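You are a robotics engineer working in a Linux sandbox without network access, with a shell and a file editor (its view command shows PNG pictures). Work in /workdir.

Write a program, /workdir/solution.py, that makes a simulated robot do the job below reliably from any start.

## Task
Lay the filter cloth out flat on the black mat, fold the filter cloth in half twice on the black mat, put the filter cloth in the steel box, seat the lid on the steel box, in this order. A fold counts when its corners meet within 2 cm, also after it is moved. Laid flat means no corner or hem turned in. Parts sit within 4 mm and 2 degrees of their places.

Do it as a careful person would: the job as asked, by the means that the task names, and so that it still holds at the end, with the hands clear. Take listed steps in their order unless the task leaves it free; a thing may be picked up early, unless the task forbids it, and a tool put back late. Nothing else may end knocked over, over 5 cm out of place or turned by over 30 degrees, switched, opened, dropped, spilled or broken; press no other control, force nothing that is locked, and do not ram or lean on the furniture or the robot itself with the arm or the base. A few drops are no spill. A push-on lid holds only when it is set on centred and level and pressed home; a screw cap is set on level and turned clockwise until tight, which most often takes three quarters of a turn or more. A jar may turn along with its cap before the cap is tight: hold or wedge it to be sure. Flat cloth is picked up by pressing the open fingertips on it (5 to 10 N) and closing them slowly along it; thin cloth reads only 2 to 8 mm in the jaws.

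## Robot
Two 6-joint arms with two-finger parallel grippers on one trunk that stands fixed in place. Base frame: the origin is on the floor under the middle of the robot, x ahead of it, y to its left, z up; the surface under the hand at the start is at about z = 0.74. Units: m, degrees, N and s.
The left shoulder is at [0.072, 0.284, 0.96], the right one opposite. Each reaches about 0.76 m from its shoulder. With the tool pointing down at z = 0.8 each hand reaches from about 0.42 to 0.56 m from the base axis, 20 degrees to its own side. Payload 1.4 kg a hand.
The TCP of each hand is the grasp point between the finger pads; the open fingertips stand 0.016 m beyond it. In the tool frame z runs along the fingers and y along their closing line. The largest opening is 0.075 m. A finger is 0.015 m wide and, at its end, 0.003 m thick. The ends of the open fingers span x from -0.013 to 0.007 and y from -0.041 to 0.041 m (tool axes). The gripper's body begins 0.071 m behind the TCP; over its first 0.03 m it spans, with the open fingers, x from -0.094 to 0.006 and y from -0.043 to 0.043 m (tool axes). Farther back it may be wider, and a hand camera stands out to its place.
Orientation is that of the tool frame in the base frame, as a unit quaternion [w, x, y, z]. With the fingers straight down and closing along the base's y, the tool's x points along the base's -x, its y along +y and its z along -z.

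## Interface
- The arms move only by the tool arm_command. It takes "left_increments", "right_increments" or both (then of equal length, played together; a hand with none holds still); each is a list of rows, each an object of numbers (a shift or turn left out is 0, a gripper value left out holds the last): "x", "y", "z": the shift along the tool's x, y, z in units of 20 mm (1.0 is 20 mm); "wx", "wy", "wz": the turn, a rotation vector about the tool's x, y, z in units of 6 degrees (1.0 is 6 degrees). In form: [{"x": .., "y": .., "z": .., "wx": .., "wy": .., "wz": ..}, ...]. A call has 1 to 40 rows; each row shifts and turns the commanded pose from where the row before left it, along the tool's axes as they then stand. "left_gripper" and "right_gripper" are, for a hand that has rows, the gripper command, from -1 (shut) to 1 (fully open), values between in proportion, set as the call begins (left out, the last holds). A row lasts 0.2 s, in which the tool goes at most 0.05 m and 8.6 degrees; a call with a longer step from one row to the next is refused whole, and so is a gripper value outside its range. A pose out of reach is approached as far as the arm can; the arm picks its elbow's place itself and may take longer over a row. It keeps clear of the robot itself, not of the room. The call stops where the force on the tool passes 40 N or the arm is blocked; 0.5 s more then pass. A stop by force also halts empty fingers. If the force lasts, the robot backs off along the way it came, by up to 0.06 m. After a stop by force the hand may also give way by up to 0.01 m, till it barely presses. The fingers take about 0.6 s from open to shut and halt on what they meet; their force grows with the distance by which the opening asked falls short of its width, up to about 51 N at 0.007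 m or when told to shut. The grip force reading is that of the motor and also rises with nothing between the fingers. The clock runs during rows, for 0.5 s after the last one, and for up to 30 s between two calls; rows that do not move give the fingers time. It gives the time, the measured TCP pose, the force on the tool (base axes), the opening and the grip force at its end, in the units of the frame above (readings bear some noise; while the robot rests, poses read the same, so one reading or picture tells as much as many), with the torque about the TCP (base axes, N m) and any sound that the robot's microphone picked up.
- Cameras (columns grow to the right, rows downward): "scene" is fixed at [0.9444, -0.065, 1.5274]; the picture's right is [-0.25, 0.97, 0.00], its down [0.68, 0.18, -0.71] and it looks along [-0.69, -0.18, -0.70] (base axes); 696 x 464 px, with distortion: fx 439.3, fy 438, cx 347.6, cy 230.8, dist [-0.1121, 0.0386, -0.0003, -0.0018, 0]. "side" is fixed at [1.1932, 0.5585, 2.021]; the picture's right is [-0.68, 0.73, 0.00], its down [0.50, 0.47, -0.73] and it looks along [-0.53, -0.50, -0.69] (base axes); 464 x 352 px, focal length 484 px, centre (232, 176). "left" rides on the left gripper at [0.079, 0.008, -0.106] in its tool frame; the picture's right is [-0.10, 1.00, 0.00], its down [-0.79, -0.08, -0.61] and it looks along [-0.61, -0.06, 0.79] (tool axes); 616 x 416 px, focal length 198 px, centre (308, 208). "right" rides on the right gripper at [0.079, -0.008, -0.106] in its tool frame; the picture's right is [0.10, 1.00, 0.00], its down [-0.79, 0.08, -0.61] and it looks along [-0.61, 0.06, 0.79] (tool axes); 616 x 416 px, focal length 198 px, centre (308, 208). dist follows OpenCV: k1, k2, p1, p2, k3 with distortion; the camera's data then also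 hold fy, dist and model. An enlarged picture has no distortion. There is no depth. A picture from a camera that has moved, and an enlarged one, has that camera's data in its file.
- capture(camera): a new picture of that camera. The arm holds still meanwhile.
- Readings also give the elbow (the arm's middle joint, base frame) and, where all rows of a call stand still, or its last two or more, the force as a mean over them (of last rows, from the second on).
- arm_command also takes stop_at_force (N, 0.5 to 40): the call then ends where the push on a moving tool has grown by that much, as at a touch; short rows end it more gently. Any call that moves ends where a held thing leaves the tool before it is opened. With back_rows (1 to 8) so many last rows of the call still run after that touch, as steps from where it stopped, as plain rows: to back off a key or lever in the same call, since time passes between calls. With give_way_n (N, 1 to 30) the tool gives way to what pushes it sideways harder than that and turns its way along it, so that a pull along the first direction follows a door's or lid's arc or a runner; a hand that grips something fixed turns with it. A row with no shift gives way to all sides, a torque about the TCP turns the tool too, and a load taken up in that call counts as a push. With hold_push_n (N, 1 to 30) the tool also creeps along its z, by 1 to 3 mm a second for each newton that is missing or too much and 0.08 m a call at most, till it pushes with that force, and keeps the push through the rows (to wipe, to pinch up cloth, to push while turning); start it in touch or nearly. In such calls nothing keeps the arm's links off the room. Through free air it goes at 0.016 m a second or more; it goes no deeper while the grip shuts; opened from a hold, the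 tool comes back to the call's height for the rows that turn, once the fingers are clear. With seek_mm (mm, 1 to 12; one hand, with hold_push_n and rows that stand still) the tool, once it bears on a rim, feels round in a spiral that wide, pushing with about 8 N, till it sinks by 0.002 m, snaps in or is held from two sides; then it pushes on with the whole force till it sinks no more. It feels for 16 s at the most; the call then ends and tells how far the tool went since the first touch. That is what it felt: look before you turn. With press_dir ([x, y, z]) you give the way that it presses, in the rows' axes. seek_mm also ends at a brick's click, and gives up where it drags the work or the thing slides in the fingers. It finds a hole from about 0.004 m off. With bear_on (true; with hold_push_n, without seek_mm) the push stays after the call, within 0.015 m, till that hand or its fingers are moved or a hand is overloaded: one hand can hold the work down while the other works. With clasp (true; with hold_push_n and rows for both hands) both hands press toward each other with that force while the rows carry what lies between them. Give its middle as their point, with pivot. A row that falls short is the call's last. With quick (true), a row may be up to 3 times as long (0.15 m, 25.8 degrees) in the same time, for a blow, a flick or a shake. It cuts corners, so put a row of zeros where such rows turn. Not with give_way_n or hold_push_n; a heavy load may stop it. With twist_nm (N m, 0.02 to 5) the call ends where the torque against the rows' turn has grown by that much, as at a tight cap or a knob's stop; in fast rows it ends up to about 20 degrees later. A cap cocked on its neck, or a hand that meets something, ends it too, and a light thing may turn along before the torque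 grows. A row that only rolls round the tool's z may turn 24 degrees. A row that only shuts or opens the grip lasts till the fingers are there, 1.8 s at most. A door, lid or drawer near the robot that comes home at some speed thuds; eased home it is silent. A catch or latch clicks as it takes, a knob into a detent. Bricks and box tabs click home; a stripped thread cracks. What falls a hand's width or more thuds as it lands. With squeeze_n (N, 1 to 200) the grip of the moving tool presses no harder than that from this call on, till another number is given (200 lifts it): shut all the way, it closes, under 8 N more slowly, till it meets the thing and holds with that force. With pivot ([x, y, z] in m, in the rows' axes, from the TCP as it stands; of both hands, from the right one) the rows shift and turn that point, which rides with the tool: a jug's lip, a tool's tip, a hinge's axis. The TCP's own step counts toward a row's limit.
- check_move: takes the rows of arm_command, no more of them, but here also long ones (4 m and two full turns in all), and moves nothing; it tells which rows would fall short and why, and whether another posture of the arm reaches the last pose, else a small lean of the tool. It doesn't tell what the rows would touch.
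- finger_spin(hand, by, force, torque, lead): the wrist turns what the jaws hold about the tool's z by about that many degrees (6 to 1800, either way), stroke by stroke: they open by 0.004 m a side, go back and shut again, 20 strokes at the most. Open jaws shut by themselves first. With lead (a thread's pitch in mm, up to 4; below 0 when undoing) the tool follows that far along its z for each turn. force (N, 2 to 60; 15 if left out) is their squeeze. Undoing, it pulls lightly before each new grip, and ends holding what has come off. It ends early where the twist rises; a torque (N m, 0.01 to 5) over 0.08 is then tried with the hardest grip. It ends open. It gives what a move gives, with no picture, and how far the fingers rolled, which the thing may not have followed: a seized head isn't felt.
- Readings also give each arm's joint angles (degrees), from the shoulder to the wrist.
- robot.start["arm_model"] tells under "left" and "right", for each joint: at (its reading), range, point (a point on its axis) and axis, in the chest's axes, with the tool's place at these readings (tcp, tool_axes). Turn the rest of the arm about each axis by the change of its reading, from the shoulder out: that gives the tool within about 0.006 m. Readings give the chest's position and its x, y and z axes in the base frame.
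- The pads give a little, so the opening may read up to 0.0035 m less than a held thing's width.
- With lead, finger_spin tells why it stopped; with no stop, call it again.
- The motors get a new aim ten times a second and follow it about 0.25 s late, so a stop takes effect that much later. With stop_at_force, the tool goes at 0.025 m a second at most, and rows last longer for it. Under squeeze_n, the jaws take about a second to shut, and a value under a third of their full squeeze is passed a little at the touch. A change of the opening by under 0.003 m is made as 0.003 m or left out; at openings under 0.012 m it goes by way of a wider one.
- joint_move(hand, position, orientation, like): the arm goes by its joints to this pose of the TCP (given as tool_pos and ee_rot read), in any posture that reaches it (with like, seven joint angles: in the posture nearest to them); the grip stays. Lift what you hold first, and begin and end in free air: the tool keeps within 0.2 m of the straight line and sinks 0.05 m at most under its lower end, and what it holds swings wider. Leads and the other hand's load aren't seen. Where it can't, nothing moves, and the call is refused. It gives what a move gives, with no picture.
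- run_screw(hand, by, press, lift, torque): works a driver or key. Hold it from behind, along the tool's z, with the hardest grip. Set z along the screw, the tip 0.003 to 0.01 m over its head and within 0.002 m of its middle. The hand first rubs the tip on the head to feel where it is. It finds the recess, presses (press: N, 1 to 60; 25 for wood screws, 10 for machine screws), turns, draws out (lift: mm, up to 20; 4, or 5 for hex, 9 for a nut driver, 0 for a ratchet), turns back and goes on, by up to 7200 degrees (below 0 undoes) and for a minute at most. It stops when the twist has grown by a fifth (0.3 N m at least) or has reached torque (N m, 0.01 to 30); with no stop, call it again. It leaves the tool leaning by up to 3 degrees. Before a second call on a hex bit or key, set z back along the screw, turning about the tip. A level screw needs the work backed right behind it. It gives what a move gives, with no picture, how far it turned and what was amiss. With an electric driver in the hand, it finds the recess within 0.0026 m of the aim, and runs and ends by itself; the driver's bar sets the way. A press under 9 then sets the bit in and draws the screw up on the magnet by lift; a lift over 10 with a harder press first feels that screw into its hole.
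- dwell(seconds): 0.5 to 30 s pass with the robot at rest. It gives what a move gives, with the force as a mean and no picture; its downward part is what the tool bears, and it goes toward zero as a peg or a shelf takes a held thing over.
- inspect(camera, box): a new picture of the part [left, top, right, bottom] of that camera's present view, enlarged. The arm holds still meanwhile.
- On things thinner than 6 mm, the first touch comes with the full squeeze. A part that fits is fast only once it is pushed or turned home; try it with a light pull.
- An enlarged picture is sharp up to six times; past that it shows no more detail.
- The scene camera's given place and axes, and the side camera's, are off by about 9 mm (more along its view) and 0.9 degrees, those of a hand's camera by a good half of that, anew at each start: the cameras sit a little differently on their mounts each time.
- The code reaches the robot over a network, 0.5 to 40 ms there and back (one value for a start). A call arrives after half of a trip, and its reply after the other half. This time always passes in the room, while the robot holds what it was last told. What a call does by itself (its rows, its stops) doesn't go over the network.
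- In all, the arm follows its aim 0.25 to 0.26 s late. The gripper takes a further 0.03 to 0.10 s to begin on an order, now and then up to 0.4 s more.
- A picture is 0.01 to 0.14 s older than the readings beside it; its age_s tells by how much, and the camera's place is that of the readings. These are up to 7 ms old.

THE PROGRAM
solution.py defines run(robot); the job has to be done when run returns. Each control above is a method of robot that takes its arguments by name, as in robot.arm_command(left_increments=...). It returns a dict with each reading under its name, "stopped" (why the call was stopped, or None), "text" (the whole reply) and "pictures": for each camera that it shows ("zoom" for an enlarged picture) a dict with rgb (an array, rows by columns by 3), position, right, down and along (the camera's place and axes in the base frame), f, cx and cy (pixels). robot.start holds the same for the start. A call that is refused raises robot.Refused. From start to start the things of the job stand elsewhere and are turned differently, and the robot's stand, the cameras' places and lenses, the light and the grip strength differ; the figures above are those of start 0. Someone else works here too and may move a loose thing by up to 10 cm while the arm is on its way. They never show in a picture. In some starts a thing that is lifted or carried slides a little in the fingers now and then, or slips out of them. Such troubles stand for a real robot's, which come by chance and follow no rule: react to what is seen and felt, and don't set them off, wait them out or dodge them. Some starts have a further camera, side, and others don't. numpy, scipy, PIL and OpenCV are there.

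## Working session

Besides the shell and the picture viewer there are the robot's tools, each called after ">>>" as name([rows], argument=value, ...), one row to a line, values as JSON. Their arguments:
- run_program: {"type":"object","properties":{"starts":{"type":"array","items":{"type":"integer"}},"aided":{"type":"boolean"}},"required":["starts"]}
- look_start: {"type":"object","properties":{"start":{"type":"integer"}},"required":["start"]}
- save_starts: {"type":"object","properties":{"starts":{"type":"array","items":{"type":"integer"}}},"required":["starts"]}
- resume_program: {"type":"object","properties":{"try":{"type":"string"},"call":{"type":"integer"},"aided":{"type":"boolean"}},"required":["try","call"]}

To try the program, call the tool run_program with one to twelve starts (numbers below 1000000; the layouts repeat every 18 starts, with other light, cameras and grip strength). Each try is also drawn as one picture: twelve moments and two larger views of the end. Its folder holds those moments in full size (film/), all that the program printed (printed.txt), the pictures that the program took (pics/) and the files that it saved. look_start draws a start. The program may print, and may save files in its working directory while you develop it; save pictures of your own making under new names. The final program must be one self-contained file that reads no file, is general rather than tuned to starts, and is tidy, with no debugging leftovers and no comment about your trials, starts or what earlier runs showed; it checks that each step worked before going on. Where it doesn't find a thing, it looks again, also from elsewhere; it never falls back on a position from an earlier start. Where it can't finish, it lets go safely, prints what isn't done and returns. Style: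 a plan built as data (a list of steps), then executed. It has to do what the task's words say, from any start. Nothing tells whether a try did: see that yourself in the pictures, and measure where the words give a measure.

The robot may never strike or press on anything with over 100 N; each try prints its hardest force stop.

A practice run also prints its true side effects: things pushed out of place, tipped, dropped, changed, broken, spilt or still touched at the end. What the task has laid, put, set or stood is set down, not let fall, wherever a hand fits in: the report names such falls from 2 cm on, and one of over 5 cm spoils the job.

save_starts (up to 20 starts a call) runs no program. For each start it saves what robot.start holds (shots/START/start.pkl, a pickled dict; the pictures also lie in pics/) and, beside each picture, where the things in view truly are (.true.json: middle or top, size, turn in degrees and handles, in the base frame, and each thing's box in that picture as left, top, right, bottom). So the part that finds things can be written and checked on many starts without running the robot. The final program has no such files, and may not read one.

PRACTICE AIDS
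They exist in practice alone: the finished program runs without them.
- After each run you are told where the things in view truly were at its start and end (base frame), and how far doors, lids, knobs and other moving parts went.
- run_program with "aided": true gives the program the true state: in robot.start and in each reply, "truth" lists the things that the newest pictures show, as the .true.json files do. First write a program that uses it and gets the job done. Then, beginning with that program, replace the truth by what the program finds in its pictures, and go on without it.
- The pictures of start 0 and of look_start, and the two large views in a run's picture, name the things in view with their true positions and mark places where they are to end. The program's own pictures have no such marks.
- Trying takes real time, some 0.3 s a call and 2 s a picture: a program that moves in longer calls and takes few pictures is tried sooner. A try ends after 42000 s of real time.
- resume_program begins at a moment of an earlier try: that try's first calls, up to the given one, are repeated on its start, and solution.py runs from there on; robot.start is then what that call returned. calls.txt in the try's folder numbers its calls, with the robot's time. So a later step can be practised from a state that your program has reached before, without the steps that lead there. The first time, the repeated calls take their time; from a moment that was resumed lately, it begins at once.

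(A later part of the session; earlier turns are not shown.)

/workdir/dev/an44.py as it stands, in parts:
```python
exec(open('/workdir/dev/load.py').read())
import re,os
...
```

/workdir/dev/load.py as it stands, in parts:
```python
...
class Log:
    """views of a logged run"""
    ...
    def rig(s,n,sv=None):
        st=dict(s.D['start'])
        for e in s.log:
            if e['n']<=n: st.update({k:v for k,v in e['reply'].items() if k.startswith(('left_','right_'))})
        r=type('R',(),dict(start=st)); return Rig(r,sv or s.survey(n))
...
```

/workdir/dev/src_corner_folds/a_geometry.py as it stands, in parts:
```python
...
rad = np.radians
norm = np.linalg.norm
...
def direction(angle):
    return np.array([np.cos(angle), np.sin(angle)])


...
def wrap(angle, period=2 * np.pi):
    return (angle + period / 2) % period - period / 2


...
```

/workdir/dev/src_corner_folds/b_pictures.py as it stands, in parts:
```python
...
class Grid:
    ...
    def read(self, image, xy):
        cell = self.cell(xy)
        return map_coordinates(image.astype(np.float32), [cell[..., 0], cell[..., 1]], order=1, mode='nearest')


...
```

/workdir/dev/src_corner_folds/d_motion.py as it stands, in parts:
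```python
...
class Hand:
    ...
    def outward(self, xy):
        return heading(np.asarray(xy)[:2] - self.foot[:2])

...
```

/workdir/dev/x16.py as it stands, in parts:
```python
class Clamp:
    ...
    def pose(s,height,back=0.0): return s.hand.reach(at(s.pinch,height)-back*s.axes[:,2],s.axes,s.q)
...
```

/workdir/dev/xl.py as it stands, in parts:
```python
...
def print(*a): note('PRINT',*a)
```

```bash
cd /workdir && cat dev/an43.py; cat dev/load.py; python3 dev/an43.py 2>&1 | head -150
```

```text
import re,os,numpy as np
rows=[]
for run in sorted(os.listdir('/workdir/runs')):
    if not re.match(r'0(1[89]|2[014])_',run): continue
    C=None; press={}; swept={}; step=''
    for l in open(f'/workdir/runs/{run}/notes.txt'):
        if '####' in l: step='S' if 'lay the' in l else 'F2' if 'again' in l else 'F1' if 'fold' in l else 'B'
        m=re.search(r'== area [\d.]+ open ([\d.]+) top [\d.]+ (\[\[.*?\]\])',l)
        if m: C=np.array(eval(m.group(2))); o=float(m.group(1))
        P=re.findall(r'press (\w) \[ *(\S+?) +(\S+?) *\] in (\S+) face (\S+) tilt (\S+) z(\S+) off (\S+),(\S+) F(\S+)',l)
        if P: press={p[0]:[float(x) for x in p[1:]] for p in P}; order=[p[0] for p in P]
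        S=re.findall(r'w(\d+) lag (\S+) z(\S+)',l)
        if S and 'swept' in l: swept=dict(zip(order,S))
        if re.search(r'\] +held ',l) and C is not None and (step=='S' or run[:3] in('018','019','020') and step=='F1'):
            for h,w,z,pinch,tool in re.findall(r'(\w) w(\d+) z(\S+) pinch (\S+) tool (\[\[.*?\]\])',l):
                p=press[h]; d=np.linalg.norm(C[:,:2]-p[:2],axis=1); k=d.argmin(); t=eval(tool)[0]
                if d[k]>14 or int(w)<10: continue
                u=np.array([np.cos(np.radians(p[2])),np.sin(np.radians(p[2]))])
                rows.append((t[2],f"{run[1:3]}_{run[9:]:2} {step:2} {h} k{k} open{o:.2f} prez{C[k,2]:3} seen-true{(np.array(p[:2])-C[k,:2])@u:4.0f} tilt{p[4]:3.0f} z{p[5]:3.0f} off{p[6]:3.0f},{p[7]:3.0f} F{p[8]:3.0f} w{w} sw{swept.get(h,'   ')[1:]} pinch{pinch} tool{t}"))
for r in sorted(rows): print(r[1])
import sys,pickle,json,time,glob
for f in sorted(glob.glob('/workdir/src/[a-y]_*.py')): exec(compile(open(f).read(),f,'exec'))
np.set_printoptions(precision=3,suppress=True,linewidth=200)
class Log:
    """views of a logged run"""
    def __init__(s,name):
        s.D=pickle.load(open(f'/workdir/runs/{name}/log.pkl','rb')); s.log=s.D['log']; s.by={e['n']:e for e in s.log}
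    def survey(s,n):
        k=min(k for k in s.D['states'] if k>=n); sv=Survey.__new__(Survey); sv.__dict__.update(pickle.loads(s.D['states'][k]['survey'])); sv.fixed={k:{**v,'rgb':np.zeros(v['rgb'],np.uint8)} for k,v in getattr(sv,'fixed',{}).items()}; return sv
    def pics(s): return [(e['n'],e['name'],e['args']['camera']) for e in s.log if e['name'] in('capture','inspect')]
    def view(s,n,register=True):
        e=s.by[n]; cam=e['args']['camera']; p=dict(next(iter(e['reply']['pictures'].values())))
        p['rgb']=cv2.imdecode(np.frombuffer(p['rgb'],np.uint8),1)[:,:,::-1]
        sv=s.survey(n); v=sv.view(cam,p)
        if cam in HANDS and register:
            if e['name']=='capture': v.registered=sv.register(v)
            else:
                m=max(k for k,nm,c in s.pics() if k<n and nm=='capture' and c==cam); w=s.view(m); v.place,v.axes=w.place,w.axes
        v.hidden=s.rig(n,sv).hidden(v)
        return v
    def rig(s,n,sv=None):
        st=dict(s.D['start'])
        for e in s.log:
            if e['n']<=n: st.update({k:v for k,v in e['reply'].items() if k.startswith(('left_','right_'))})
        r=type('R',(),dict(start=st)); return Rig(r,sv or s.survey(n))
    def looks(s):
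        'groups of pictures taken without a move between'
        out=[];cur=[]
        for e in s.log:
            if e['name'] in('capture','inspect'): cur.append(e['n'])
            elif cur: out.append(cur);cur=[]
        return out+([cur] if cur else [])
    def rounds(s):
        return [ns for ns in s.looks() if s.by[ns[0]]['name']=='inspect' and s.by[ns[-1]]['name']=='capture' and len(ns)>=3]
    def corners(s,ns):
        T=next((t for t in map(s.truth,ns) if t),None); return None if T is None else s.to_mat(T['own_corners'])
    def truth(s,n,name='filter cloth'):
        T=s.by[n]['reply'].get('truth') or []; return next((t for t in T if t['name']==name),None)
    def to_mat(s,p):
        m=s.D['extra']['mat'] if s.D.get('extra') else next(t for t in s.D['start']['truth'] if t['name']=='black mat')
        return (np.array(p,float)-[m['top'][0],m['top'][1],0])@about_z(rad(m['yaw']+90))
def sheet(ims,cols,out='/workdir/dev/t.png',w=None):
    if w: ims=[cv2.resize(i,(w,int(round(w*i.shape[0]/i.shape[1]))),interpolation=cv2.INTER_AREA) for i in ims]
    H=max(i.shape[0] for i in ims); W=max(i.shape[1] for i in ims)
    ims=[np.pad(i,((0,H-i.shape[0]),(0,W-i.shape[1]),(0,0))) for i in ims]
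    while len(ims)%cols: ims.append(np.zeros_like(ims[0]))
    cv2.imwrite(out,np.vstack([np.hstack(ims[k:k+cols]) for k in range(0,len(ims),cols)])[:,:,::-1])
def top(v,o=None,C=None,low=(-.26,-.24),high=(.24,.46),cs=True):
    g=TABLE_GRID; im=np.ascontiguousarray(g.draw(v,v.rgb,MAT_Z+.001).astype(np.uint8))
    P=lambda p:tuple(int(round(k)) for k in g.cell(p)[::-1])
    if o is not None and len(o.points):
        cv2.polylines(im,[np.int32(np.round(g.cell(o.points)[:,::-1]))],True,(0,255,0),1)
        for c in (o.corners if cs else []):
            cv2.line(im,P(c.xy),P(c.xy+.02*c.inward),(0,255,255),1); cv2.putText(im,f'{c.doubt:.0f}',P(c.xy-.015*c.inward),0,.45,(255,255,0) if c.doubt<4 else (0,200,255))
    if C is not None:
        for i,p in enumerate(C): cv2.circle(im,P(p),4,(255,0,0),1)
    a,b=g.cell(low).astype(int),g.cell(high).astype(int)
    return np.ascontiguousarray(im[a[0]:b[0],a[1]:b[1]])
20_10 S  l k2 open0.33 prez 29 seen-true  -7 tilt  0 z -1 off -1,  1 F 10 w20 sw('7', '-0.7') pinch25 tool[7, 1, -40]
20_7  S  l k1 open0.41 prez  9 seen-true  -4 tilt  0 z -2 off -3, -2 F  7 w23 sw('8', '-1.8') pinch24 tool[9, -1, -30]
24_4  S  r k3 open0.97 prez 24 seen-true -12 tilt  0 z -3 off  0, -0 F  4 w20 sw('4', '-2.4') pinch28 tool[-5, 0, -30]
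21_14 S  l k1 open0.54 prez 26 seen-true   4 tilt 12 z -0 off -1,  0 F  9 w28 sw('9', '0.9') pinch23 tool[4, 0, -26]
21_8  S  l k2 open0.41 prez 20 seen-true  -4 tilt  0 z -4 off -6, -2 F  8 w19 sw('6', '-3.1') pinch26 tool[-9, 0, -26]
24_10 S  l k2 open0.33 prez 21 seen-true   0 tilt  0 z -4 off -3, -1 F  8 w18 sw('4', '-3.4') pinch28 tool[5, -1, -26]
20_4  S  l k2 open0.45 prez 21 seen-true  -4 tilt  0 z -4 off -5,  0 F  9 w18 sw('4', '-1.8') pinch28 tool[3, 0, -25]
21_4  S  l k1 open0.51 prez 11 seen-true   1 tilt 36 z  4 off  2, -3 F  3 w20 sw('17', '8.9') pinch15 tool[2, -4, -25]
24_8  S  l k2 open0.41 prez 17 seen-true  -5 tilt  0 z -4 off -3, -1 F  5 w19 sw('9', '-3.0') pinch23 tool[1, 0, -25]
21_10 S  l k2 open0.41 prez 13 seen-true  -1 tilt  0 z -3 off -2, -0 F  7 w20 sw('6', '-2.8') pinch26 tool[-2, -1, -24]
21_8  S  l k1 open1.00 prez 11 seen-true  -5 tilt  0 z -3 off -4, -2 F 10 w19 sw('8', '-1.9') pinch24 tool[7, 0, -23]
24_12 S  l k2 open0.48 prez 11 seen-true  -1 tilt  0 z -4 off -6, -2 F  8 w18 sw('4', '-3.1') pinch28 tool[4, -1, -23]
24_10 S  l k2 open0.35 prez 17 seen-true  -1 tilt  0 z -1 off -1, -3 F  9 w23 sw('9', '-1.0') pinch23 tool[-3, 2, -20]
20_10 S  l k2 open0.73 prez  1 seen-true  -1 tilt  0 z -2 off -4, -2 F 10 w20 sw('9', '-1.6') pinch23 tool[-2, 0, -19]
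20_17 S  r k1 open0.59 prez  8 seen-true  -1 tilt  0 z -0 off -0,  1 F  8 w19 sw('8', '0.3') pinch24 tool[3, -1, -19]
21_12 S  l k0 open0.28 prez  2 seen-true   3 tilt  0 z -3 off -4, -3 F  7 w19 sw('4', '-2.1') pinch28 tool[3, -1, -19]
24_15 S  r k0 open0.68 prez 12 seen-true  -0 tilt  0 z -2 off  1,  3 F  5 w20 sw('7', '-1.3') pinch25 tool[7, -1, -19]
20_10 S  r k1 open0.54 prez 21 seen-true  -1 tilt  6 z -1 off -2, -0 F 10 w20 sw('7', '-1.0') pinch25 tool[-1, 1, -18]
20_8  S  r k3 open0.79 prez 11 seen-true  -4 tilt  8 z -3 off -1,  5 F  7 w23 sw('7', '-1.7') pinch25 tool[9, 1, -18]
21_15 S  l k3 open0.48 prez  4 seen-true  -1 tilt  0 z -2 off  1, -1 F  7 w20 sw('8', '-0.5') pinch24 tool[1, 2, -18]
24_10 S  r k0 open0.70 prez 12 seen-true  -1 tilt  0 z -1 off -1,  0 F  6 w20 sw('10', '-0.6') pinch22 tool[5, -1, -18]
20_8  S  l k2 open0.87 prez  3 seen-true  -0 tilt  0 z -2 off -4, -2 F 10 w19 sw('6', '-1.2') pinch26 tool[-2, 1, -17]
24_2  S  l k0 open0.55 prez  9 seen-true  -2 tilt  0 z -2 off  1, -1 F  9 w20 sw('2', '-0.8') pinch30 tool[1, 1, -17]
24_8  S  r k3 open0.96 prez  9 seen-true  -1 tilt  6 z -1 off  1,  5 F  7 w19 sw('6', '-0.2') pinch26 tool[-4, 1, -17]
20_10 S  r k1 open0.73 prez 12 seen-true -11 tilt  0 z -4 off -3, -0 F  5 w20 sw('10', '-3.6') pinch22 tool[5, 0, -16]
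20_5  S  l k2 open0.93 prez  8 seen-true  -5 tilt  0 z -1 off  3,  0 F 11 w17 sw('3', '-1.3') pinch29 tool[-6, 1, -16]
20_5  S  l k2 open0.98 prez  3 seen-true   0 tilt  0 z -2 off -5, -1 F 10 w19 sw('11', '-1.6') pinch21 tool[-6, 1, -16]
24_8  S  l k1 open0.49 prez  5 seen-true  -1 tilt  0 z -1 off  2, -1 F  7 w19 sw('10', '0.3') pinch22 tool[1, -1, -16]
20_10 S  r k1 open0.37 prez  7 seen-true  -0 tilt  0 z  0 off -1,  2 F  8 w20 sw('9', '0.9') pinch23 tool[1, -1, -15]
20_14 S  l k2 open0.65 prez  2 seen-true  -1 tilt  0 z -2 off  3, -2 F  8 w18 sw('7', '-0.9') pinch25 tool[-4, 1, -15]
20_7  S  r k3 open0.50 prez  8 seen-true  -2 tilt  0 z -2 off -3,  4 F  6 w21 sw('7', '-1.0') pinch25 tool[-5, 1, -15]
21_10 S  l k1 open0.53 prez  4 seen-true  -0 tilt  0 z -1 off  1, -1 F 11 w20 sw('7', '-0.1') pinch25 tool[5, -3, -15]
21_12 S  l k0 open0.79 prez  0 seen-true   0 tilt  0 z -2 off -3, -2 F  6 w19 sw('6', '0.9') pinch26 tool[-4, 0, -15]
21_15 S  r k0 open0.48 prez  5 seen-true   0 tilt  0 z -1 off  2,  2 F  9 w20 sw('7', '-1.1') pinch25 tool[-5, 1, -15]
21_7  S  l k2 open0.54 prez  6 seen-true  -3 tilt  0 z -2 off  1, -2 F  8 w19 sw('1', '-2.1') pinch31 tool[7, 1, -15]
20_13 F1 l k2 open0.98 prez 17 seen-true -10 tilt 22 z  0 off -0, -1 F  8 w18 sw('7', '3.0') pinch25 tool[-2, -2, -14]
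20_2  S  l k3 open0.71 prez  8 seen-true  -3 tilt  0 z -1 off -0, -0 F  7 w20 sw('5', '-1.0') pinch27 tool[12, 0, -14]
20_2  S  r k1 open0.33 prez  7 seen-true  -1 tilt  0 z  2 off -1, -2 F  9 w20 sw('8', '2.7') pinch24 tool[6, -1, -14]
20_7  S  l k2 open0.50 prez  6 seen-true   1 tilt  0 z  1 off  2, -1 F  5 w19 sw('6', '2.3') pinch26 tool[6, -3, -14]
20_8  S  l k2 open0.28 prez  1 seen-true   1 tilt  0 z -0 off  0,  0 F  7 w19 sw('8', '0.4') pinch24 tool[-5, -1, -14]
21_17 S  l k0 open0.55 prez  5 seen-true  -2 tilt  0 z -1 off  1, -2 F  5 w19 sw('3', '0.2') pinch29 tool[-6, 1, -14]
24_7  S  l k0 open0.37 prez  6 seen-true  -2 tilt  0 z -3 off -4, -3 F  9 w17 sw('1', '-1.8') pinch31 tool[-5, 0, -14]
20_10 F1 r k0 open0.98 prez  9 seen-true  -3 tilt 26 z -1 off  0,  1 F  8 w17 sw('9', '0.1') pinch23 tool[-2, 3, -13]
20_12 F1 r k0 open0.99 prez  4 seen-true   4 tilt 28 z  4 off  2,  1 F  7 w18 sw('16', '2.7') pinch16 tool[2, 0, -13]
20_14 S  l k2 open0.29 prez -1 seen-true   1 tilt  0 z -3 off  3,  2 F  9 w18 sw('5', '-1.8') pinch27 tool[-8, 5, -13]
20_17 S  l k2 open0.98 prez  2 seen-true  -2 tilt  0 z -3 off -4, -3 F 10 w19 sw('9', '-2.0') pinch23 tool[4, 0, -13]
20_4  S  l k2 open0.37 prez 16 seen-true   0 tilt  0 z -1 off -2, -1 F  7 w16 sw('7', '0.5') pinch25 tool[7, 1, -13]
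21_10 S  l k0 open0.92 prez 13 seen-true  -5 tilt  0 z  3 off  0,  5 F  6 w20 sw('13', '1.9') pinch19 tool[-3, 1, -13]
24_12 S  r k0 open0.43 prez  5 seen-true   1 tilt 12 z  2 off  2,  3 F  9 w18 sw('8', '2.7') pinch24 tool[-1, 0, -13]
24_5  S  l k2 open0.36 prez 13 seen-true  -1 tilt  0 z -3 off -3, -0 F  8 w19 sw('7', '-2.1') pinch25 tool[3, 1, -13]
20_10 S  l k2 open0.35 prez 20 seen-true  -6 tilt  0 z -1 off -2,  2 F 11 w20 sw('9', '-0.6') pinch23 tool[8, 1, -12]
20_14 S  r k0 open0.98 prez  8 seen-true   0 tilt 22 z  3 off -1,  3 F  8 w18 sw('11', '3.7') pinch21 tool[4, -2, -12]
21_1  S  r k0 open0.68 prez  6 seen-true  -1 tilt  0 z  0 off  2,  1 F  7 w17 sw('7', '1.7') pinch25 tool[-2, -1, -12]
24_10 S  l k2 open0.27 prez  1 seen-true   1 tilt  0 z -1 off  1,  1 F  9 w18 sw('6', '-0.5') pinch26 tool[3, -2, -12]
24_13 S  r k2 open0.31 prez  2 seen-true   0 tilt  0 z -0 off -1,  1 F  6 w18 sw('7', '1.3') pinch25 tool[-6, 1, -12]
24_17 S  l k3 open0.31 prez  2 seen-true   1 tilt  0 z -0 off  3, -4 F  9 w19 sw('4', '1.2') pinch28 tool[-12, 2, -12]
24_2  S  l k0 open0.52 prez  1 seen-true   1 tilt  0 z -1 off -3,  0 F  8 w16 sw('7', '0.8') pinch25 tool[-6, 0, -12]
24_7  S  l k0 open0.78 prez  4 seen-true  -2 tilt  0 z -1 off -0, -3 F 11 w19 sw('24', '-0.7') pinch8 tool[1, -1, -12]
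20_10 F1 l k3 open0.98 prez 13 seen-true  -4 tilt 18 z  4 off  2, -0 F  8 w23 sw('8', '4.9') pinch24 tool[5, -1, -11]
20_13 S  l k3 open0.71 prez 12 seen-true  -0 tilt 18 z  3 off  0, -1 F  8 w24 sw('10', '3.3') pinch22 tool[0, -1, -11]
20_14 F1 l k2 open0.98 prez  7 seen-true  -2 tilt 24 z -0 off  2, -6 F  6 w14 sw('7', '1.4') pinch25 tool[-1, -1, -11]
20_5  S  r k1 open0.67 prez  1 seen-true  -1 tilt  0 z  0 off  1,  1 F  9 w23 sw('8', '0.5') pinch24 tool[-1, 0, -11]
20_8  S  l k2 open0.79 prez 12 seen-true  -0 tilt  6 z  6 off -5,  6 F  1 w15 sw('16', '0.4') pinch16 tool[11, -2, -11]
21_13 S  l k0 open0.76 prez -1 seen-true  -1 tilt  0 z -1 off  1, -4 F  8 w18 sw('4', '-1.1') pinch28 tool[0, 0, -11]
21_7  S  l k2 open0.30 prez -1 seen-true  -0 tilt  0 z -2 off  2,  0 F  9 w19 sw('5', '-1.2') pinch27 tool[-6, -2, -11]
24_15 S  l k2 open0.22 prez -1 seen-true   1 tilt  0 z -2 off  1,  2 F  8 w18 sw('5', '-1.7') pinch27 tool[-1, -3, -11]
20_1  S  l k2 open0.28 prez  1 seen-true   1 tilt  0 z -1 off  1,  0 F 10 w17 sw('7', '0.1') pinch25 tool[2, -3, -10]
20_14 S  l k2 open1.00 prez  3 seen-true   3 tilt 30 z  5 off  1, -0 F  6 w18 sw('10', '0.6') pinch22 tool[-1, 0, -10]
20_17 S  l k2 open0.59 prez  1 seen-true  -4 tilt  2 z -1 off -0, -2 F  8 w19 sw('8', '0.5') pinch24 tool[-1, 2, -10]
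20_17 S  l k3 open0.35 prez 17 seen-true -11 tilt  0 z -1 off -3, -3 F  6 w25 sw('9', '-0.6') pinch23 tool[-2, -1, -10]
24_5  S  l k2 open0.51 prez  8 seen-true  -0 tilt  0 z -1 off -3, -2 F 10 w19 sw('8', '0.5') pinch24 tool[3, 1, -10]
24_5  S  l k2 open0.51 prez  9 seen-true  -2 tilt  0 z -0 off -1, -1 F  9 w25 sw('4', '0.9') pinch28 tool[5, 1, -10]
24_5  S  r k1 open0.51 prez 10 seen-true -10 tilt  0 z -2 off -5, -0 F  9 w25 sw('3', '-0.8') pinch29 tool[-3, 2, -10]
20_10 S  r k1 open0.68 prez 10 seen-true  -1 tilt  0 z -2 off -4,  1 F  8 w18 sw('6', '-1.8') pinch26 tool[6, 0, -9]
20_12 S  r k0 open0.80 prez  9 seen-true   4 tilt 28 z  3 off -1,  4 F  9 w18 sw('14', '3.6') pinch18 tool[-1, 0, -9]
20_5  S  r k1 open0.93 prez  9 seen-true -13 tilt  0 z -2 off  1, -1 F 12 w19 sw('4', '-2.4') pinch28 tool[-1, 3, -9]
20_8  S  l k2 open0.45 prez 22 seen-true  -3 tilt  0 z -2 off -3, -3 F  7 w23 sw('7', '-1.4') pinch25 tool[26, 3, -9]
20_8  S  r k0 open0.87 prez  1 seen-true  -1 tilt  6 z -1 off -1,  4 F  8 w15 sw('7', '0.0') pinch25 tool[-1, 2, -9]
21_2  S  l k0 open0.35 prez -1 seen-true   6 tilt  0 z -1 off -1, -1 F  9 w24 sw('9', '0.1') pinch23 tool[-7, -1, -9]
21_8  S  r k0 open1.00 prez  3 seen-true  -2 tilt  0 z -3 off -6, -0 F  8 w15 sw('6', '-2.5') pinch26 tool[0, 3, -9]
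24_12 S  r k0 open0.95 prez  5 seen-true   2 tilt 22 z  1 off -1, -2 F 11 w18 sw('9', '2.8') pinch23 tool[0, 1, -9]
24_5  S  l k2 open0.29 prez  1 seen-true   1 tilt  0 z  0 off -0,  1 F  7 w17 sw('9', '1.0') pinch23 tool[2, -3, -9]
20_1  S  r k1 open1.00 prez  7 seen-true -12 tilt 24 z  3 off  2,  3 F 11 w17 sw('8', '3.2') pinch24 tool[0, -1, -8]
20_4  S  l k2 open0.27 prez  1 seen-true   1 tilt  0 z -0 off  3,  2 F  7 w18 sw('8', '0.4') pinch24 tool[0, 2, -8]
21_8  S  l k1 open0.53 prez  5 seen-true   0 tilt  0 z -1 off  3, -1 F  8 w23 sw('10', '0.0') pinch22 tool[4, -1, -8]
24_10 S  l k3 open0.70 prez 11 seen-true -11 tilt  8 z  4 off -4,  1 F  6 w17 sw('11', '3.7') pinch21 tool[0, -2, -8]
20_1  S  r k0 open1.00 prez  2 seen-true  -1 tilt 18 z  2 off  2,  3 F  9 w17 sw('10', '2.2') pinch22 tool[3, 0, -7]
20_13 S  l k3 open0.98 prez  6 seen-true -11 tilt  0 z -2 off -6, -1 F 10 w18 sw('9', '-1.4') pinch23 tool[-1, 0, -7]
20_13 S  r k1 open0.33 prez  7 seen-true   1 tilt  0 z  0 off -1,  2 F  8 w24 sw('6', '2.2') pinch26 tool[-1, -1, -7]
20_8  F1 l k1 open0.98 prez 14 seen-true   1 tilt 30 z  3 off -6,  2 F 10 w15 sw('16', '2.2') pinch16 tool[-12, -4, -7]
21_8  S  l k2 open0.28 prez  1 seen-true   1 tilt  0 z  0 off  1,  2 F  8 w19 sw('8', '0.7') pinch24 tool[1, -2, -7]
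21_8  S  r k0 open0.99 prez  8 seen-true  -4 tilt  0 z -3 off -6, -1 F  8 w15 sw('9', '-2.6') pinch23 tool[2, 2, -7]
24_8  S  l k2 open0.28 prez  1 seen-true   1 tilt  0 z -0 off  0,  1 F  8 w19 sw('8', '0.8') pinch24 tool[1, -2, -7]
20_12 F1 l k3 open0.99 prez  3 seen-true  -2 tilt 20 z  1 off -0,  3 F  2 w19 sw('8', '1.2') pinch24 tool[3, -1, -6]
20_12 S  l k2 open0.94 prez  1 seen-true  -1 tilt  6 z -3 off  3, -4 F  8 w16 sw('4', '-0.7') pinch28 tool[-3, -1, -6]
20_13 S  r k0 open0.71 prez  1 seen-true  -1 tilt  0 z -3 off  1,  2 F  7 w18 sw('6', '-1.3') pinch26 tool[8, 0, -6]
20_14 F1 r k1 open0.98 prez  8 seen-true  -7 tilt 28 z  2 off  1,  2 F  7 w24 sw('13', '3.6') pinch19 tool[5, -2, -6]
21_1  S  l k2 open0.28 prez  1 seen-true   0 tilt  0 z -1 off  1,  2 F  9 w17 sw('7', '-0.3') pinch25 tool[-2, -2, -6]
24_17 S  l k0 open0.52 prez  3 seen-true  -7 tilt 14 z  4 off  3, -2 F  6 w17 sw('8', '2.6') pinch24 tool[0, 0, -6]
20_13 S  l k2 open0.56 prez 16 seen-true   3 tilt  0 z -3 off -5, -1 F  7 w27 sw('5', '-3.2') pinch27 tool[11, -1, -5]
20_4  F1 l k2 open1.00 prez  1 seen-true   4 tilt 36 z  2 off  1, -3 F  3 w18 sw('19', '4.1') pinch13 tool[13, -7, -5]
20_5  S  r k1 open0.98 prez  1 seen-true  -8 tilt  0 z -4 off -0, -1 F 10 w19 sw('2', '-4.3') pinch30 tool[-1, 1, -5]
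21_14 S  l k2 open0.44 prez 16 seen-true  -0 tilt  0 z -2 off -2, -0 F  9 w21 sw('6', '0.0') pinch26 tool[3, 1, -5]
24_1  S  l k3 open0.29 prez  0 seen-true  -1 tilt  0 z -2 off  1, -2 F  3 w22 sw('3', '-2.1') pinch29 tool[-2, 1, -5]
20_17 S  l k2 open0.98 prez  1 seen-true  -1 tilt  0 z -2 off -6, -2 F  9 w17 sw('9', '-1.5') pinch23 tool[0, 0, -4]
20_8  F1 r k1 open0.98 prez  5 seen-true  -1 tilt 26 z  1 off  3,  6 F  8 w23 sw('4', '1.7') pinch28 tool[-2, 2, -4]
24_2  S  r k3 open0.55 prez  2 seen-true  -0 tilt  6 z  2 off  1, -1 F  8 w16 sw('7', '2.9') pinch25 tool[-4, -4, -4]
20_14 S  r k1 open0.65 prez  1 seen-true  -0 tilt  8 z  1 off  2,  3 F  8 w24 sw('8', '2.6') pinch24 tool[-3, -2, -3]
20_17 S  l k3 open0.29 prez -1 seen-true  -2 tilt  0 z -3 off -6, -1 F 12 w21 sw('4', '-2.1') pinch28 tool[-2, -1, -3]
20_5  S  l k3 open0.29 prez -1 seen-true  -2 tilt  0 z -4 off  1,  0 F  8 w23 sw('6', '-3.4') pinch26 tool[2, 0, -3]
20_7  F1 l k1 open0.98 prez 15 seen-true  -7 tilt 12 z  1 off  2, -4 F  6 w25 sw('8', '2.8') pinch24 tool[-15, -1, -3]
20_7  F1 r k0 open0.98 prez  2 seen-true  -1 tilt 26 z  2 off -0,  1 F 10 w19 sw('7', '3.1') pinch25 tool[-7, -1, -3]
21_10 S  r k0 open0.53 prez  1 seen-true -12 tilt  0 z -1 off -2,  1 F 10 w23 sw('9', '-0.3') pinch23 tool[-1, -1, -3]
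21_14 S  l k2 open0.29 prez -1 seen-true   1 tilt  0 z -3 off  1, -0 F  9 w18 sw('7', '-1.9') pinch25 tool[0, 4, -3]
21_5  S  r k0 open0.42 prez  1 seen-true  -8 tilt  0 z  0 off -3, -2 F  9 w23 sw('8', '0.8') pinch24 tool[2, 4, -3]
21_7  S  l k1 open0.67 prez  3 seen-true   0 tilt 14 z  2 off  0, -2 F  8 w19 sw('10', '2.7') pinch22 tool[-2, -1, -3]
24_12 S  l k1 open0.95 prez  1 seen-true  -4 tilt 12 z  1 off -1, -2 F  3 w19 sw('9', '1.0') pinch23 tool[-4, 0, -3]
24_12 S  r k3 open0.48 prez  1 seen-true   0 tilt 22 z  3 off -1,  1 F 11 w29 sw('8', '3.7') pinch24 tool[3, -1, -3]
24_4  S  l k2 open0.27 prez  1 seen-true   1 tilt  0 z -1 off  2,  2 F  9 w16 sw('9', '0.1') pinch23 tool[3, 2, -3]
24_5  S  l k2 open0.52 prez  7 seen-true   1 tilt  0 z -0 off -4, -4 F  9 w25 sw('12', '1.0') pinch20 tool[-4, 2, -3]
24_5  S  r k1 open0.51 prez 12 seen-true -12 tilt  0 z -2 off -2,  1 F 10 w25 sw('1', '-1.2') pinch31 tool[11, 2, -3]
20_1  S  r k0 open0.92 prez  6 seen-true   1 tilt 22 z  3 off -6, -5 F  6 w17 sw('9', '5.3') pinch23 tool[10, -2, -2]
20_1  S  r k1 open0.38 prez  1 seen-true   1 tilt  0 z  1 off -2,  0 F  8 w25 sw('10', '3.1') pinch22 tool[-4, 0, -2]
20_13 S  r k0 open0.98 prez  1 seen-true  -1 tilt  0 z -2 off -5, -1 F 12 w18 sw('8', '-1.2') pinch24 tool[-1, 1, -2]
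20_14 S  r k1 open1.00 prez  7 seen-true -10 tilt 22 z  3 off  1,  3 F  8 w21 sw('9', '3.3') pinch23 tool[6, -1, -2]
20_17 S  r k1 open0.98 prez  1 seen-true   1 tilt  0 z -2 off -5,  0 F 10 w19 sw('7', '-1.2') pinch25 tool[0, 3, -2]
20_17 S  r k1 open0.98 prez  1 seen-true  -6 tilt  0 z -2 off -5,  0 F  9 w19 sw('7', '-0.9') pinch25 tool[2, 3, -2]
20_2  S  r k2 open0.71 prez  1 seen-true   8 tilt 30 z  5 off  0,  2 F  6 w16 sw('16', '4.1') pinch16 tool[2, -2, -2]
20_8  F1 r k0 open0.98 prez  1 seen-true  -1 tilt 24 z  0 off -0,  2 F  6 w15 sw('7', '0.7') pinch25 tool[6, 1, -2]
21_5  S  l k3 open0.29 prez -1 seen-true  -1 tilt  0 z -4 off -5, -2 F  7 w23 sw('3', '-3.2') pinch29 tool[0, 0, -2]
24_10 S  r k3 open0.33 prez  1 seen-true  -2 tilt  0 z  1 off -0,  0 F  6 w26 sw('5', '2.1') pinch27 tool[2, 2, -2]
24_8  S  l k2 open0.96 prez  5 seen-true   6 tilt 24 z  3 off -1, -3 F  8 w15 sw('16', '1.7') pinch16 tool[6, -2, -2]
20_4  S  r k0 open0.82 prez  1 seen-true  -1 tilt 42 z -1 off  3, -1 F  2 w20 sw('4', '-0.3') pinch28 tool[9, 2, -1]
20_5  S  l k3 open0.98 prez  1 seen-true   2 tilt 18 z  3 off  1,  1 F  2 w23 sw('10', '2.0') pinch22 tool[-1, 1, -1]
20_8  F1 l k2 open0.98 prez  1 seen-true   6 tilt 22 z  1 off  2, -2 F  8 w23 sw('9', '2.6') pinch23 tool[7, -1, -1]
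21_10 S  l k2 open0.27 prez  1 seen-true   1 tilt  0 z -1 off  4,  2 F 10 w20 sw('6', '-0.5') pinch26 tool[-2, -2, -1]
21_12 S  r k1 open0.79 prez -1 seen-true  -1 tilt  0 z -3 off -7, -1 F 13 w18 sw('9', '-2.3') pinch23 tool[0, 0, -1]
21_4  S  l k2 open0.27 prez  1 seen-true   0 tilt  0 z -1 off  3,  1 F  7 w18 sw('7', '0.1') pinch25 tool[1, 2, -1]
21_4  S  r k0 open0.51 prez  1 seen-true  -1 tilt  0 z -1 off -0,  2 F  8 w20 sw('7', '-0.6') pinch25 tool[-4, 1, -1]
21_8  S  r k0 open0.53 prez  1 seen-true  -1 tilt  0 z -2 off  0,  0 F  8 w19 sw('8', '-1.6') pinch24 tool[-5, 0, -1]
24_13 S  r k1 open0.77 prez  4 seen-true  -2 tilt 24 z  2 off  3,  2 F  8 w18 sw('10', '2.9') pinch22 tool[-1, 0, -1]
24_2  S  l k0 open0.34 prez -1 seen-true  -3 tilt  0 z -1 off  0, -1 F  8 w24 sw('4', '-1.1') pinch28 tool[-2, 0, -1]
24_2  S  r k3 open0.52 prez  1 seen-true  -1 tilt  0 z -2 off -4,  2 F  8 w20 sw('1', '1.0') pinch31 tool[1, 0, -1]
20_1  S  l k2 open0.38 prez 16 seen-true  -0 tilt  0 z -3 off -5, -1 F  6 w22 sw('3', '-1.8') pinch29 tool[-3, 0, 0]
20_1  S  r k0 open0.99 prez  3 seen-true  -6 tilt  0 z  0 off -4,  3 F 14 w20 sw('8', '0.8') pinch24 tool[5, -4, 0]
20_2  S  l k2 open0.21 prez  1 seen-true  -1 tilt  8 z  1 off -1, -2 F  8 w20 sw('8', '2.3') pinch24 tool[-5, 25, 0]
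20_7  S  r k2 open0.57 prez  1 seen-true   0 tilt 10 z -0 off  3,  1 F  9 w19 sw('4', '1.1') pinch28 tool[-2, -2, 0]
20_7  S  r k3 open0.60 prez  1 seen-true  -1 tilt 16 z  2 off  0, -4 F  6 w19 sw('4', '3.1') pinch28 tool[9, -1, 0]
21_7  S  r k0 open0.67 prez  1 seen-true  -4 tilt  0 z -1 off  1,  0 F  8 w19 sw('7', '-0.3') pinch25 tool[0, 0, 0]
20_1  F1 l k3 open0.99 prez  1 seen-true  -2 tilt 34 z  3 off  3, -3 F  8 w17 sw('13', '3.3') pinch19 tool[5, 0, 1]
```

```bash
cd /workdir && cat > dev/an45.py <<'E'
exec(open('/workdir/dev/load.py').read())
import os
rows=[]
for run in sorted(os.listdir('/workdir/runs')):
    if not re.match(r'0(2[014])_',run): continue
    G=None; C=None; step=''
    for l in open(f'/workdir/runs/{run}/notes.txt'):
        if '####' in l: step='S' if 'lay the' in l else 'X'
        m=re.search(r'== area [\d.]+ open ([\d.]+) top [\d.]+ (\[\[.*?\]\])',l)
        if m: C=np.array(eval(m.group(2)))
        P=re.findall(r'press (\w) \[ *(\S+?) +(\S+?) *\] in (\S+) face (\S+) tilt (\S+) z(\S+) off (\S+),(\S+) F(\S+)',l)
        if P: press={p[0]:[float(x) for x in p[1:]] for p in P}; n0=int(l[1:].split()[0])
        if 'swept' in l: n1=int(l[1:].split()[0])
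        if re.search(r'\] +held ',l) and C is not None and step=='S':
            for h,w,z,pinch,tool in re.findall(r'(\w) w(\d+) z(\S+) pinch (\S+) tool (\[\[.*?\]\])',l):
                p=press[h]; d=norm(C[:,:2]-p[:2],axis=1); k=d.argmin(); t=eval(tool)[0]
                if d[k]>6 or C[k,2]>2: continue
                G=G or Log(run); u=np.r_[direction(rad(p[2])),0]; o=[]
                for n in (n0,n1):
                    H=G.rig(n).hands[h=='r']; tip,A=H.pose(); y=A[:,1]*np.sign(A[:,1]@u)
                    aim=G.D['states'][n]['hands'][h=='r']['aim']
                    i=G.log.index(G.by[n]); aim=G.log[min(i+1,len(G.log)-1)]['aims'][h=='r']
                    o+=[np.degrees(np.arcsin(y[2])),(H.pose(aim)[0]-tip)[2]*1e3]
                rows.append([t[2],int(w),p[4],*o,float(pinch),p[8],h=='r',wrap(rad(p[2])-H.outward(tip),np.pi)*57.3])
R=np.array(sorted(rows)); print('depth w tilt lean0 dz0 lean1 dz1 pinch F right closing-vs-radial'); print(R.round(1)); print(np.corrcoef(R.T)[0].round(2))
E
python3 dev/an45.py
```

```text
depth w tilt lean0 dz0 lean1 dz1 pinch F right closing-vs-radial
[[-19.   20.    0.    2.4  -7.1   8.5  -0.1  23.   10.    0.  -16.1]
 [-15.   18.    0.    3.4 -24.7   9.3 -16.3  25.    8.    0.   86.3]
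 [-15.   19.    0.    3.1 -10.4  10.2  -2.3  26.    6.    0.  -42.4]
 [-14.   19.    0.    3.2 -20.5   8.3 -15.1  24.    7.    0.  -33.4]
 [-13.   18.    0.    3.9 -11.8   9.5  -5.3  27.    9.    0.  -14. ]
 [-13.   19.    0.    2.4  -8.2   8.9   0.3  23.   10.    0.  -17.5]
 [-12.   16.    0.    2.5 -16.1   9.3  -3.7  25.    8.    0.  -24.1]
 [-12.   18.    0.    3.  -18.1   9.4  -1.5  25.    6.    1.   73. ]
 [-12.   18.    0.    3.2 -13.2   9.1  -9.1  26.    9.    0.  -29.9]
 [-12.   19.    0.    3.5 -14.5   9.5  -9.6  28.    9.    0.   59.9]
 [-11.   18.    0.    3.2 -19.7   9.6 -14.6  28.    8.    0.   89.6]
 [-11.   18.    0.    3.6 -16.2   9.3  -9.3  27.    8.    0.  -36.1]
 [-11.   19.    0.    3.5 -15.4   9.6  -9.3  27.    9.    0.  -37.7]
 [-11.   23.    0.    3.4 -21.8   8.4 -16.6  24.    9.    1.  -59.9]
 [-10.    0.   22.    9.  -28.7  15.5   0.   19.    5.    1.  -88.7]
 [-10.   17.    0.    3.3 -17.8   8.7 -11.5  25.   10.    0.  -27.6]
 [ -9.   15.    6.    3.3 -26.    9.5 -18.1  25.    8.    1.  -77. ]
 [ -9.   17.    0.    3.1 -22.8   8.7 -15.9  23.    7.    0.  -26.7]
 [ -8.   18.    0.    3.7 -16.8   8.5 -12.7  24.    7.    0.  -21.9]
 [ -7.   17.   18.    3.6 -33.2   8.5 -22.2  22.    9.    1.  -56.8]
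 [ -7.   19.    0.    3.3 -19.8   8.6 -15.5  24.    8.    0.  -32.3]
 [ -7.   19.    0.    3.4 -21.6   8.7 -15.4  24.    8.    0.  -32.3]
 [ -6.   16.    6.    3.5 -22.9   9.6  -0.9  28.    8.    0.   68.4]
 [ -6.   17.    0.    3.4 -16.7   8.9 -11.1  25.    9.    0.  -29.6]
 [ -6.   18.    0.    3.2 -16.4   8.8 -10.2  26.    7.    1.  -47. ]
 [ -5.   22.    0.    3.5 -11.    9.6  -9.4  29.    3.    0.   67.9]
 [ -4.    0.   22.    5.8 -45.2  12.2 -24.   25.   10.    1.  -89.1]
 [ -4.   16.    6.    3.3 -30.2   9.  -20.9  25.    8.    1.  -52.3]
 [ -4.   17.    0.    2.3  -8.7   8.7  -0.2  23.    9.    0.  -19.6]
 [ -3.   16.    0.    3.5 -21.7   8.5 -12.5  23.    9.    0.  -22.5]
 [ -3.   18.    0.    4.2  -9.5   9.   -4.9  25.    9.    0.  -14. ]
 [ -3.   19.   12.    3.3 -17.2   8.9 -20.1  23.    3.    0.   62.4]
 [ -3.   21.    0.    2.3  -6.9   9.8  -0.1  28.   12.    0.   -6.1]
 [ -3.   23.    0.    2.4  -8.7   9.4   1.8  26.    8.    0.   -9.1]
 [ -3.   24.    8.    3.2 -32.7   8.6 -21.1  24.    8.    1.  -61.4]
 [ -3.   29.   22.    3.6 -35.3   8.9 -23.2  24.   11.    1.  -47.7]
 [ -2.    0.   24.    3.4 -21.8   8.6 -24.1  21.    5.    1.  -88.6]
 [ -2.   18.    0.    2.2 -10.7   9.3  -0.7  24.   12.    1.    7.5]
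 [ -2.   19.    0.    2.2 -12.7   9.2  -1.7  25.   10.    1.    9.1]
 [ -2.   23.    0.    2.2  -7.6   9.7   1.6  29.    7.    0.   -9.3]
 [ -2.   25.    0.    2.9 -23.9   7.9  -5.1  22.    8.    1.   50.2]
 [ -1.    3.   26.    6.5  -4.6  11.8 -23.4  21.    3.    0.   64.8]
 [ -1.   18.    0.    2.2  -8.7   8.4  -0.8  23.   13.    1.  -18. ]
 [ -1.   18.    0.    3.6 -19.4   9.  -12.4  25.    7.    0.  -20.7]
 [ -1.   19.    0.    3.4 -16.1   8.9 -12.6  24.    8.    1.  -76.7]
 [ -1.   20.    0.    2.8 -10.4  10.7  -2.1  31.    8.    1.   15.4]
 [ -1.   20.    0.    3.3 -17.4   8.9 -11.1  25.    8.    1.  -89.2]
 [ -1.   20.    0.    3.6 -15.1   9.   -9.1  26.   10.    0.  -28.6]
 [ -1.   20.   42.   -0.2 -11.5   5.2 -10.8  28.    2.    1.  -40.4]
 [ -1.   23.   18.    3.2  -1.3   8.8 -22.1  22.    2.    0.   70.3]
 [ -1.   24.    0.    3.2 -16.7   9.4 -16.2  28.    8.    0.  -73.8]
 [  0.   19.    0.    3.3 -20.9   8.8 -13.3  25.    8.    1.  -84.2]
 [  0.   19.   10.    3.3 -34.9   9.  -19.7  28.    9.    1.  -55.1]
 [  0.   19.   16.    3.4 -28.4   9.6 -23.5  28.    6.    1.  -77.2]
 [  0.   20.    8.    6.1 -23.7  11.9 -20.   24.    8.    0.   53.4]
 [  1.   15.    0.    3.6 -24.7   9.7 -16.4  28.    6.    0.   83.6]
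 [  1.   18.   28.    9.5 -26.2  14.5 -22.7  21.    5.    0.   65.3]
 [  1.   19.    0.    3.4 -18.4   9.7 -12.   28.    8.    0.   60.3]
 [  1.   19.    8.    3.1 -29.    9.1 -20.7  24.    9.    1.  -65.2]
 [  1.   20.    0.    3.3 -15.2   8.4 -10.6  24.   10.    1.   85.7]
 [  1.   21.    0.    2.9 -23.7   9.1  -1.4  24.    8.    1.   66.4]
 [  1.   21.    0.    3.4 -15.8   9.1  -9.4  26.    9.    1.  -70.8]
 [  1.   25.    0.    3.6 -25.8   9.6  -1.9  27.    6.    1.   38.8]
 [  2.   20.   22.    3.6 -36.4   9.4 -23.6  27.    6.    0.   66.8]
 [  2.   22.   16.    3.6 -30.6   9.2 -22.2  26.    6.    0.   73.8]
 [  2.   24.    0.    2.7 -21.9   8.8  -2.   25.    7.    1.   59.8]
 [  3.    0.    6.    3.3 -28.8   9.1 -20.8  27.    6.    0.   53.5]
 [  3.    0.   20.    3.  -32.8   8.4 -22.3  21.   10.    1.  -55.5]
 [  3.   17.   12.    3.8 -27.8   8.4 -20.6  23.    8.    0.   51.6]
 [  3.   17.   26.    3.6 -23.1   8.7 -24.6  23.    5.    0.   60.8]
 [  3.   20.   26.    3.2 -38.8   9.4 -25.6  25.    9.    0.   65.3]
 [  4.    0.   26.    4.1 -24.    8.9 -24.5  23.    6.    0.   64.9]
 [  4.    0.   28.    4.3 -39.5   8.1 -25.   21.   11.    1.  -47.2]
 [  4.   22.   22.    3.6 -32.9   8.2 -22.4  21.    8.    0.   53.4]
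 [  4.   23.   30.    3.6  -3.7   7.6 -26.7  21.    3.    1.  -41.5]
 [  5.    0.   28.    3.2  -9.8   9.  -25.5  22.    2.    1.  -63.4]
 [  6.    0.    0.    3.3 -12.8   9.4  -1.1  27.    8.    0.  -53.4]
 [  6.    0.   22.    3.4 -16.    9.9  -2.9  30.    2.    1.   78.6]
 [  6.   16.   26.    3.5 -38.3   8.7 -24.9  23.   10.    0.   52.1]
 [  6.   22.   26.    3.7  -2.8   9.  -22.6  22.    2.    0.   51.8]
 [  6.   38.    6.    3.2 -29.5   9.5 -25.9  27.    8.    0.  -88.8]
 [  7.   21.   24.    3.3 -36.9   8.9 -26.1  23.    7.    1.  -72. ]
 [  8.    0.   22.    8.8 -38.1  15.4 -30.3  28.    6.    1.   78.7]
 [  9.    0.   28.    3.6 -31.2   9.9 -33.3  27.    6.    1.  -61.5]
 [ 10.   21.   20.    3.7 -31.5   9.1 -22.4  22.    6.    1.  -56.6]
 [ 12.   25.   42.    9.5 -20.8   8.5 -20.   23.    3.    1.   31. ]
 [ 30.    0.   32.    9.5 -44.3  13.1 -28.1  14.    8.    1.  -62.5]]
[ 1.   -0.24  0.59  0.36 -0.38  0.15 -0.49 -0.26 -0.24  0.31  0.05]
```

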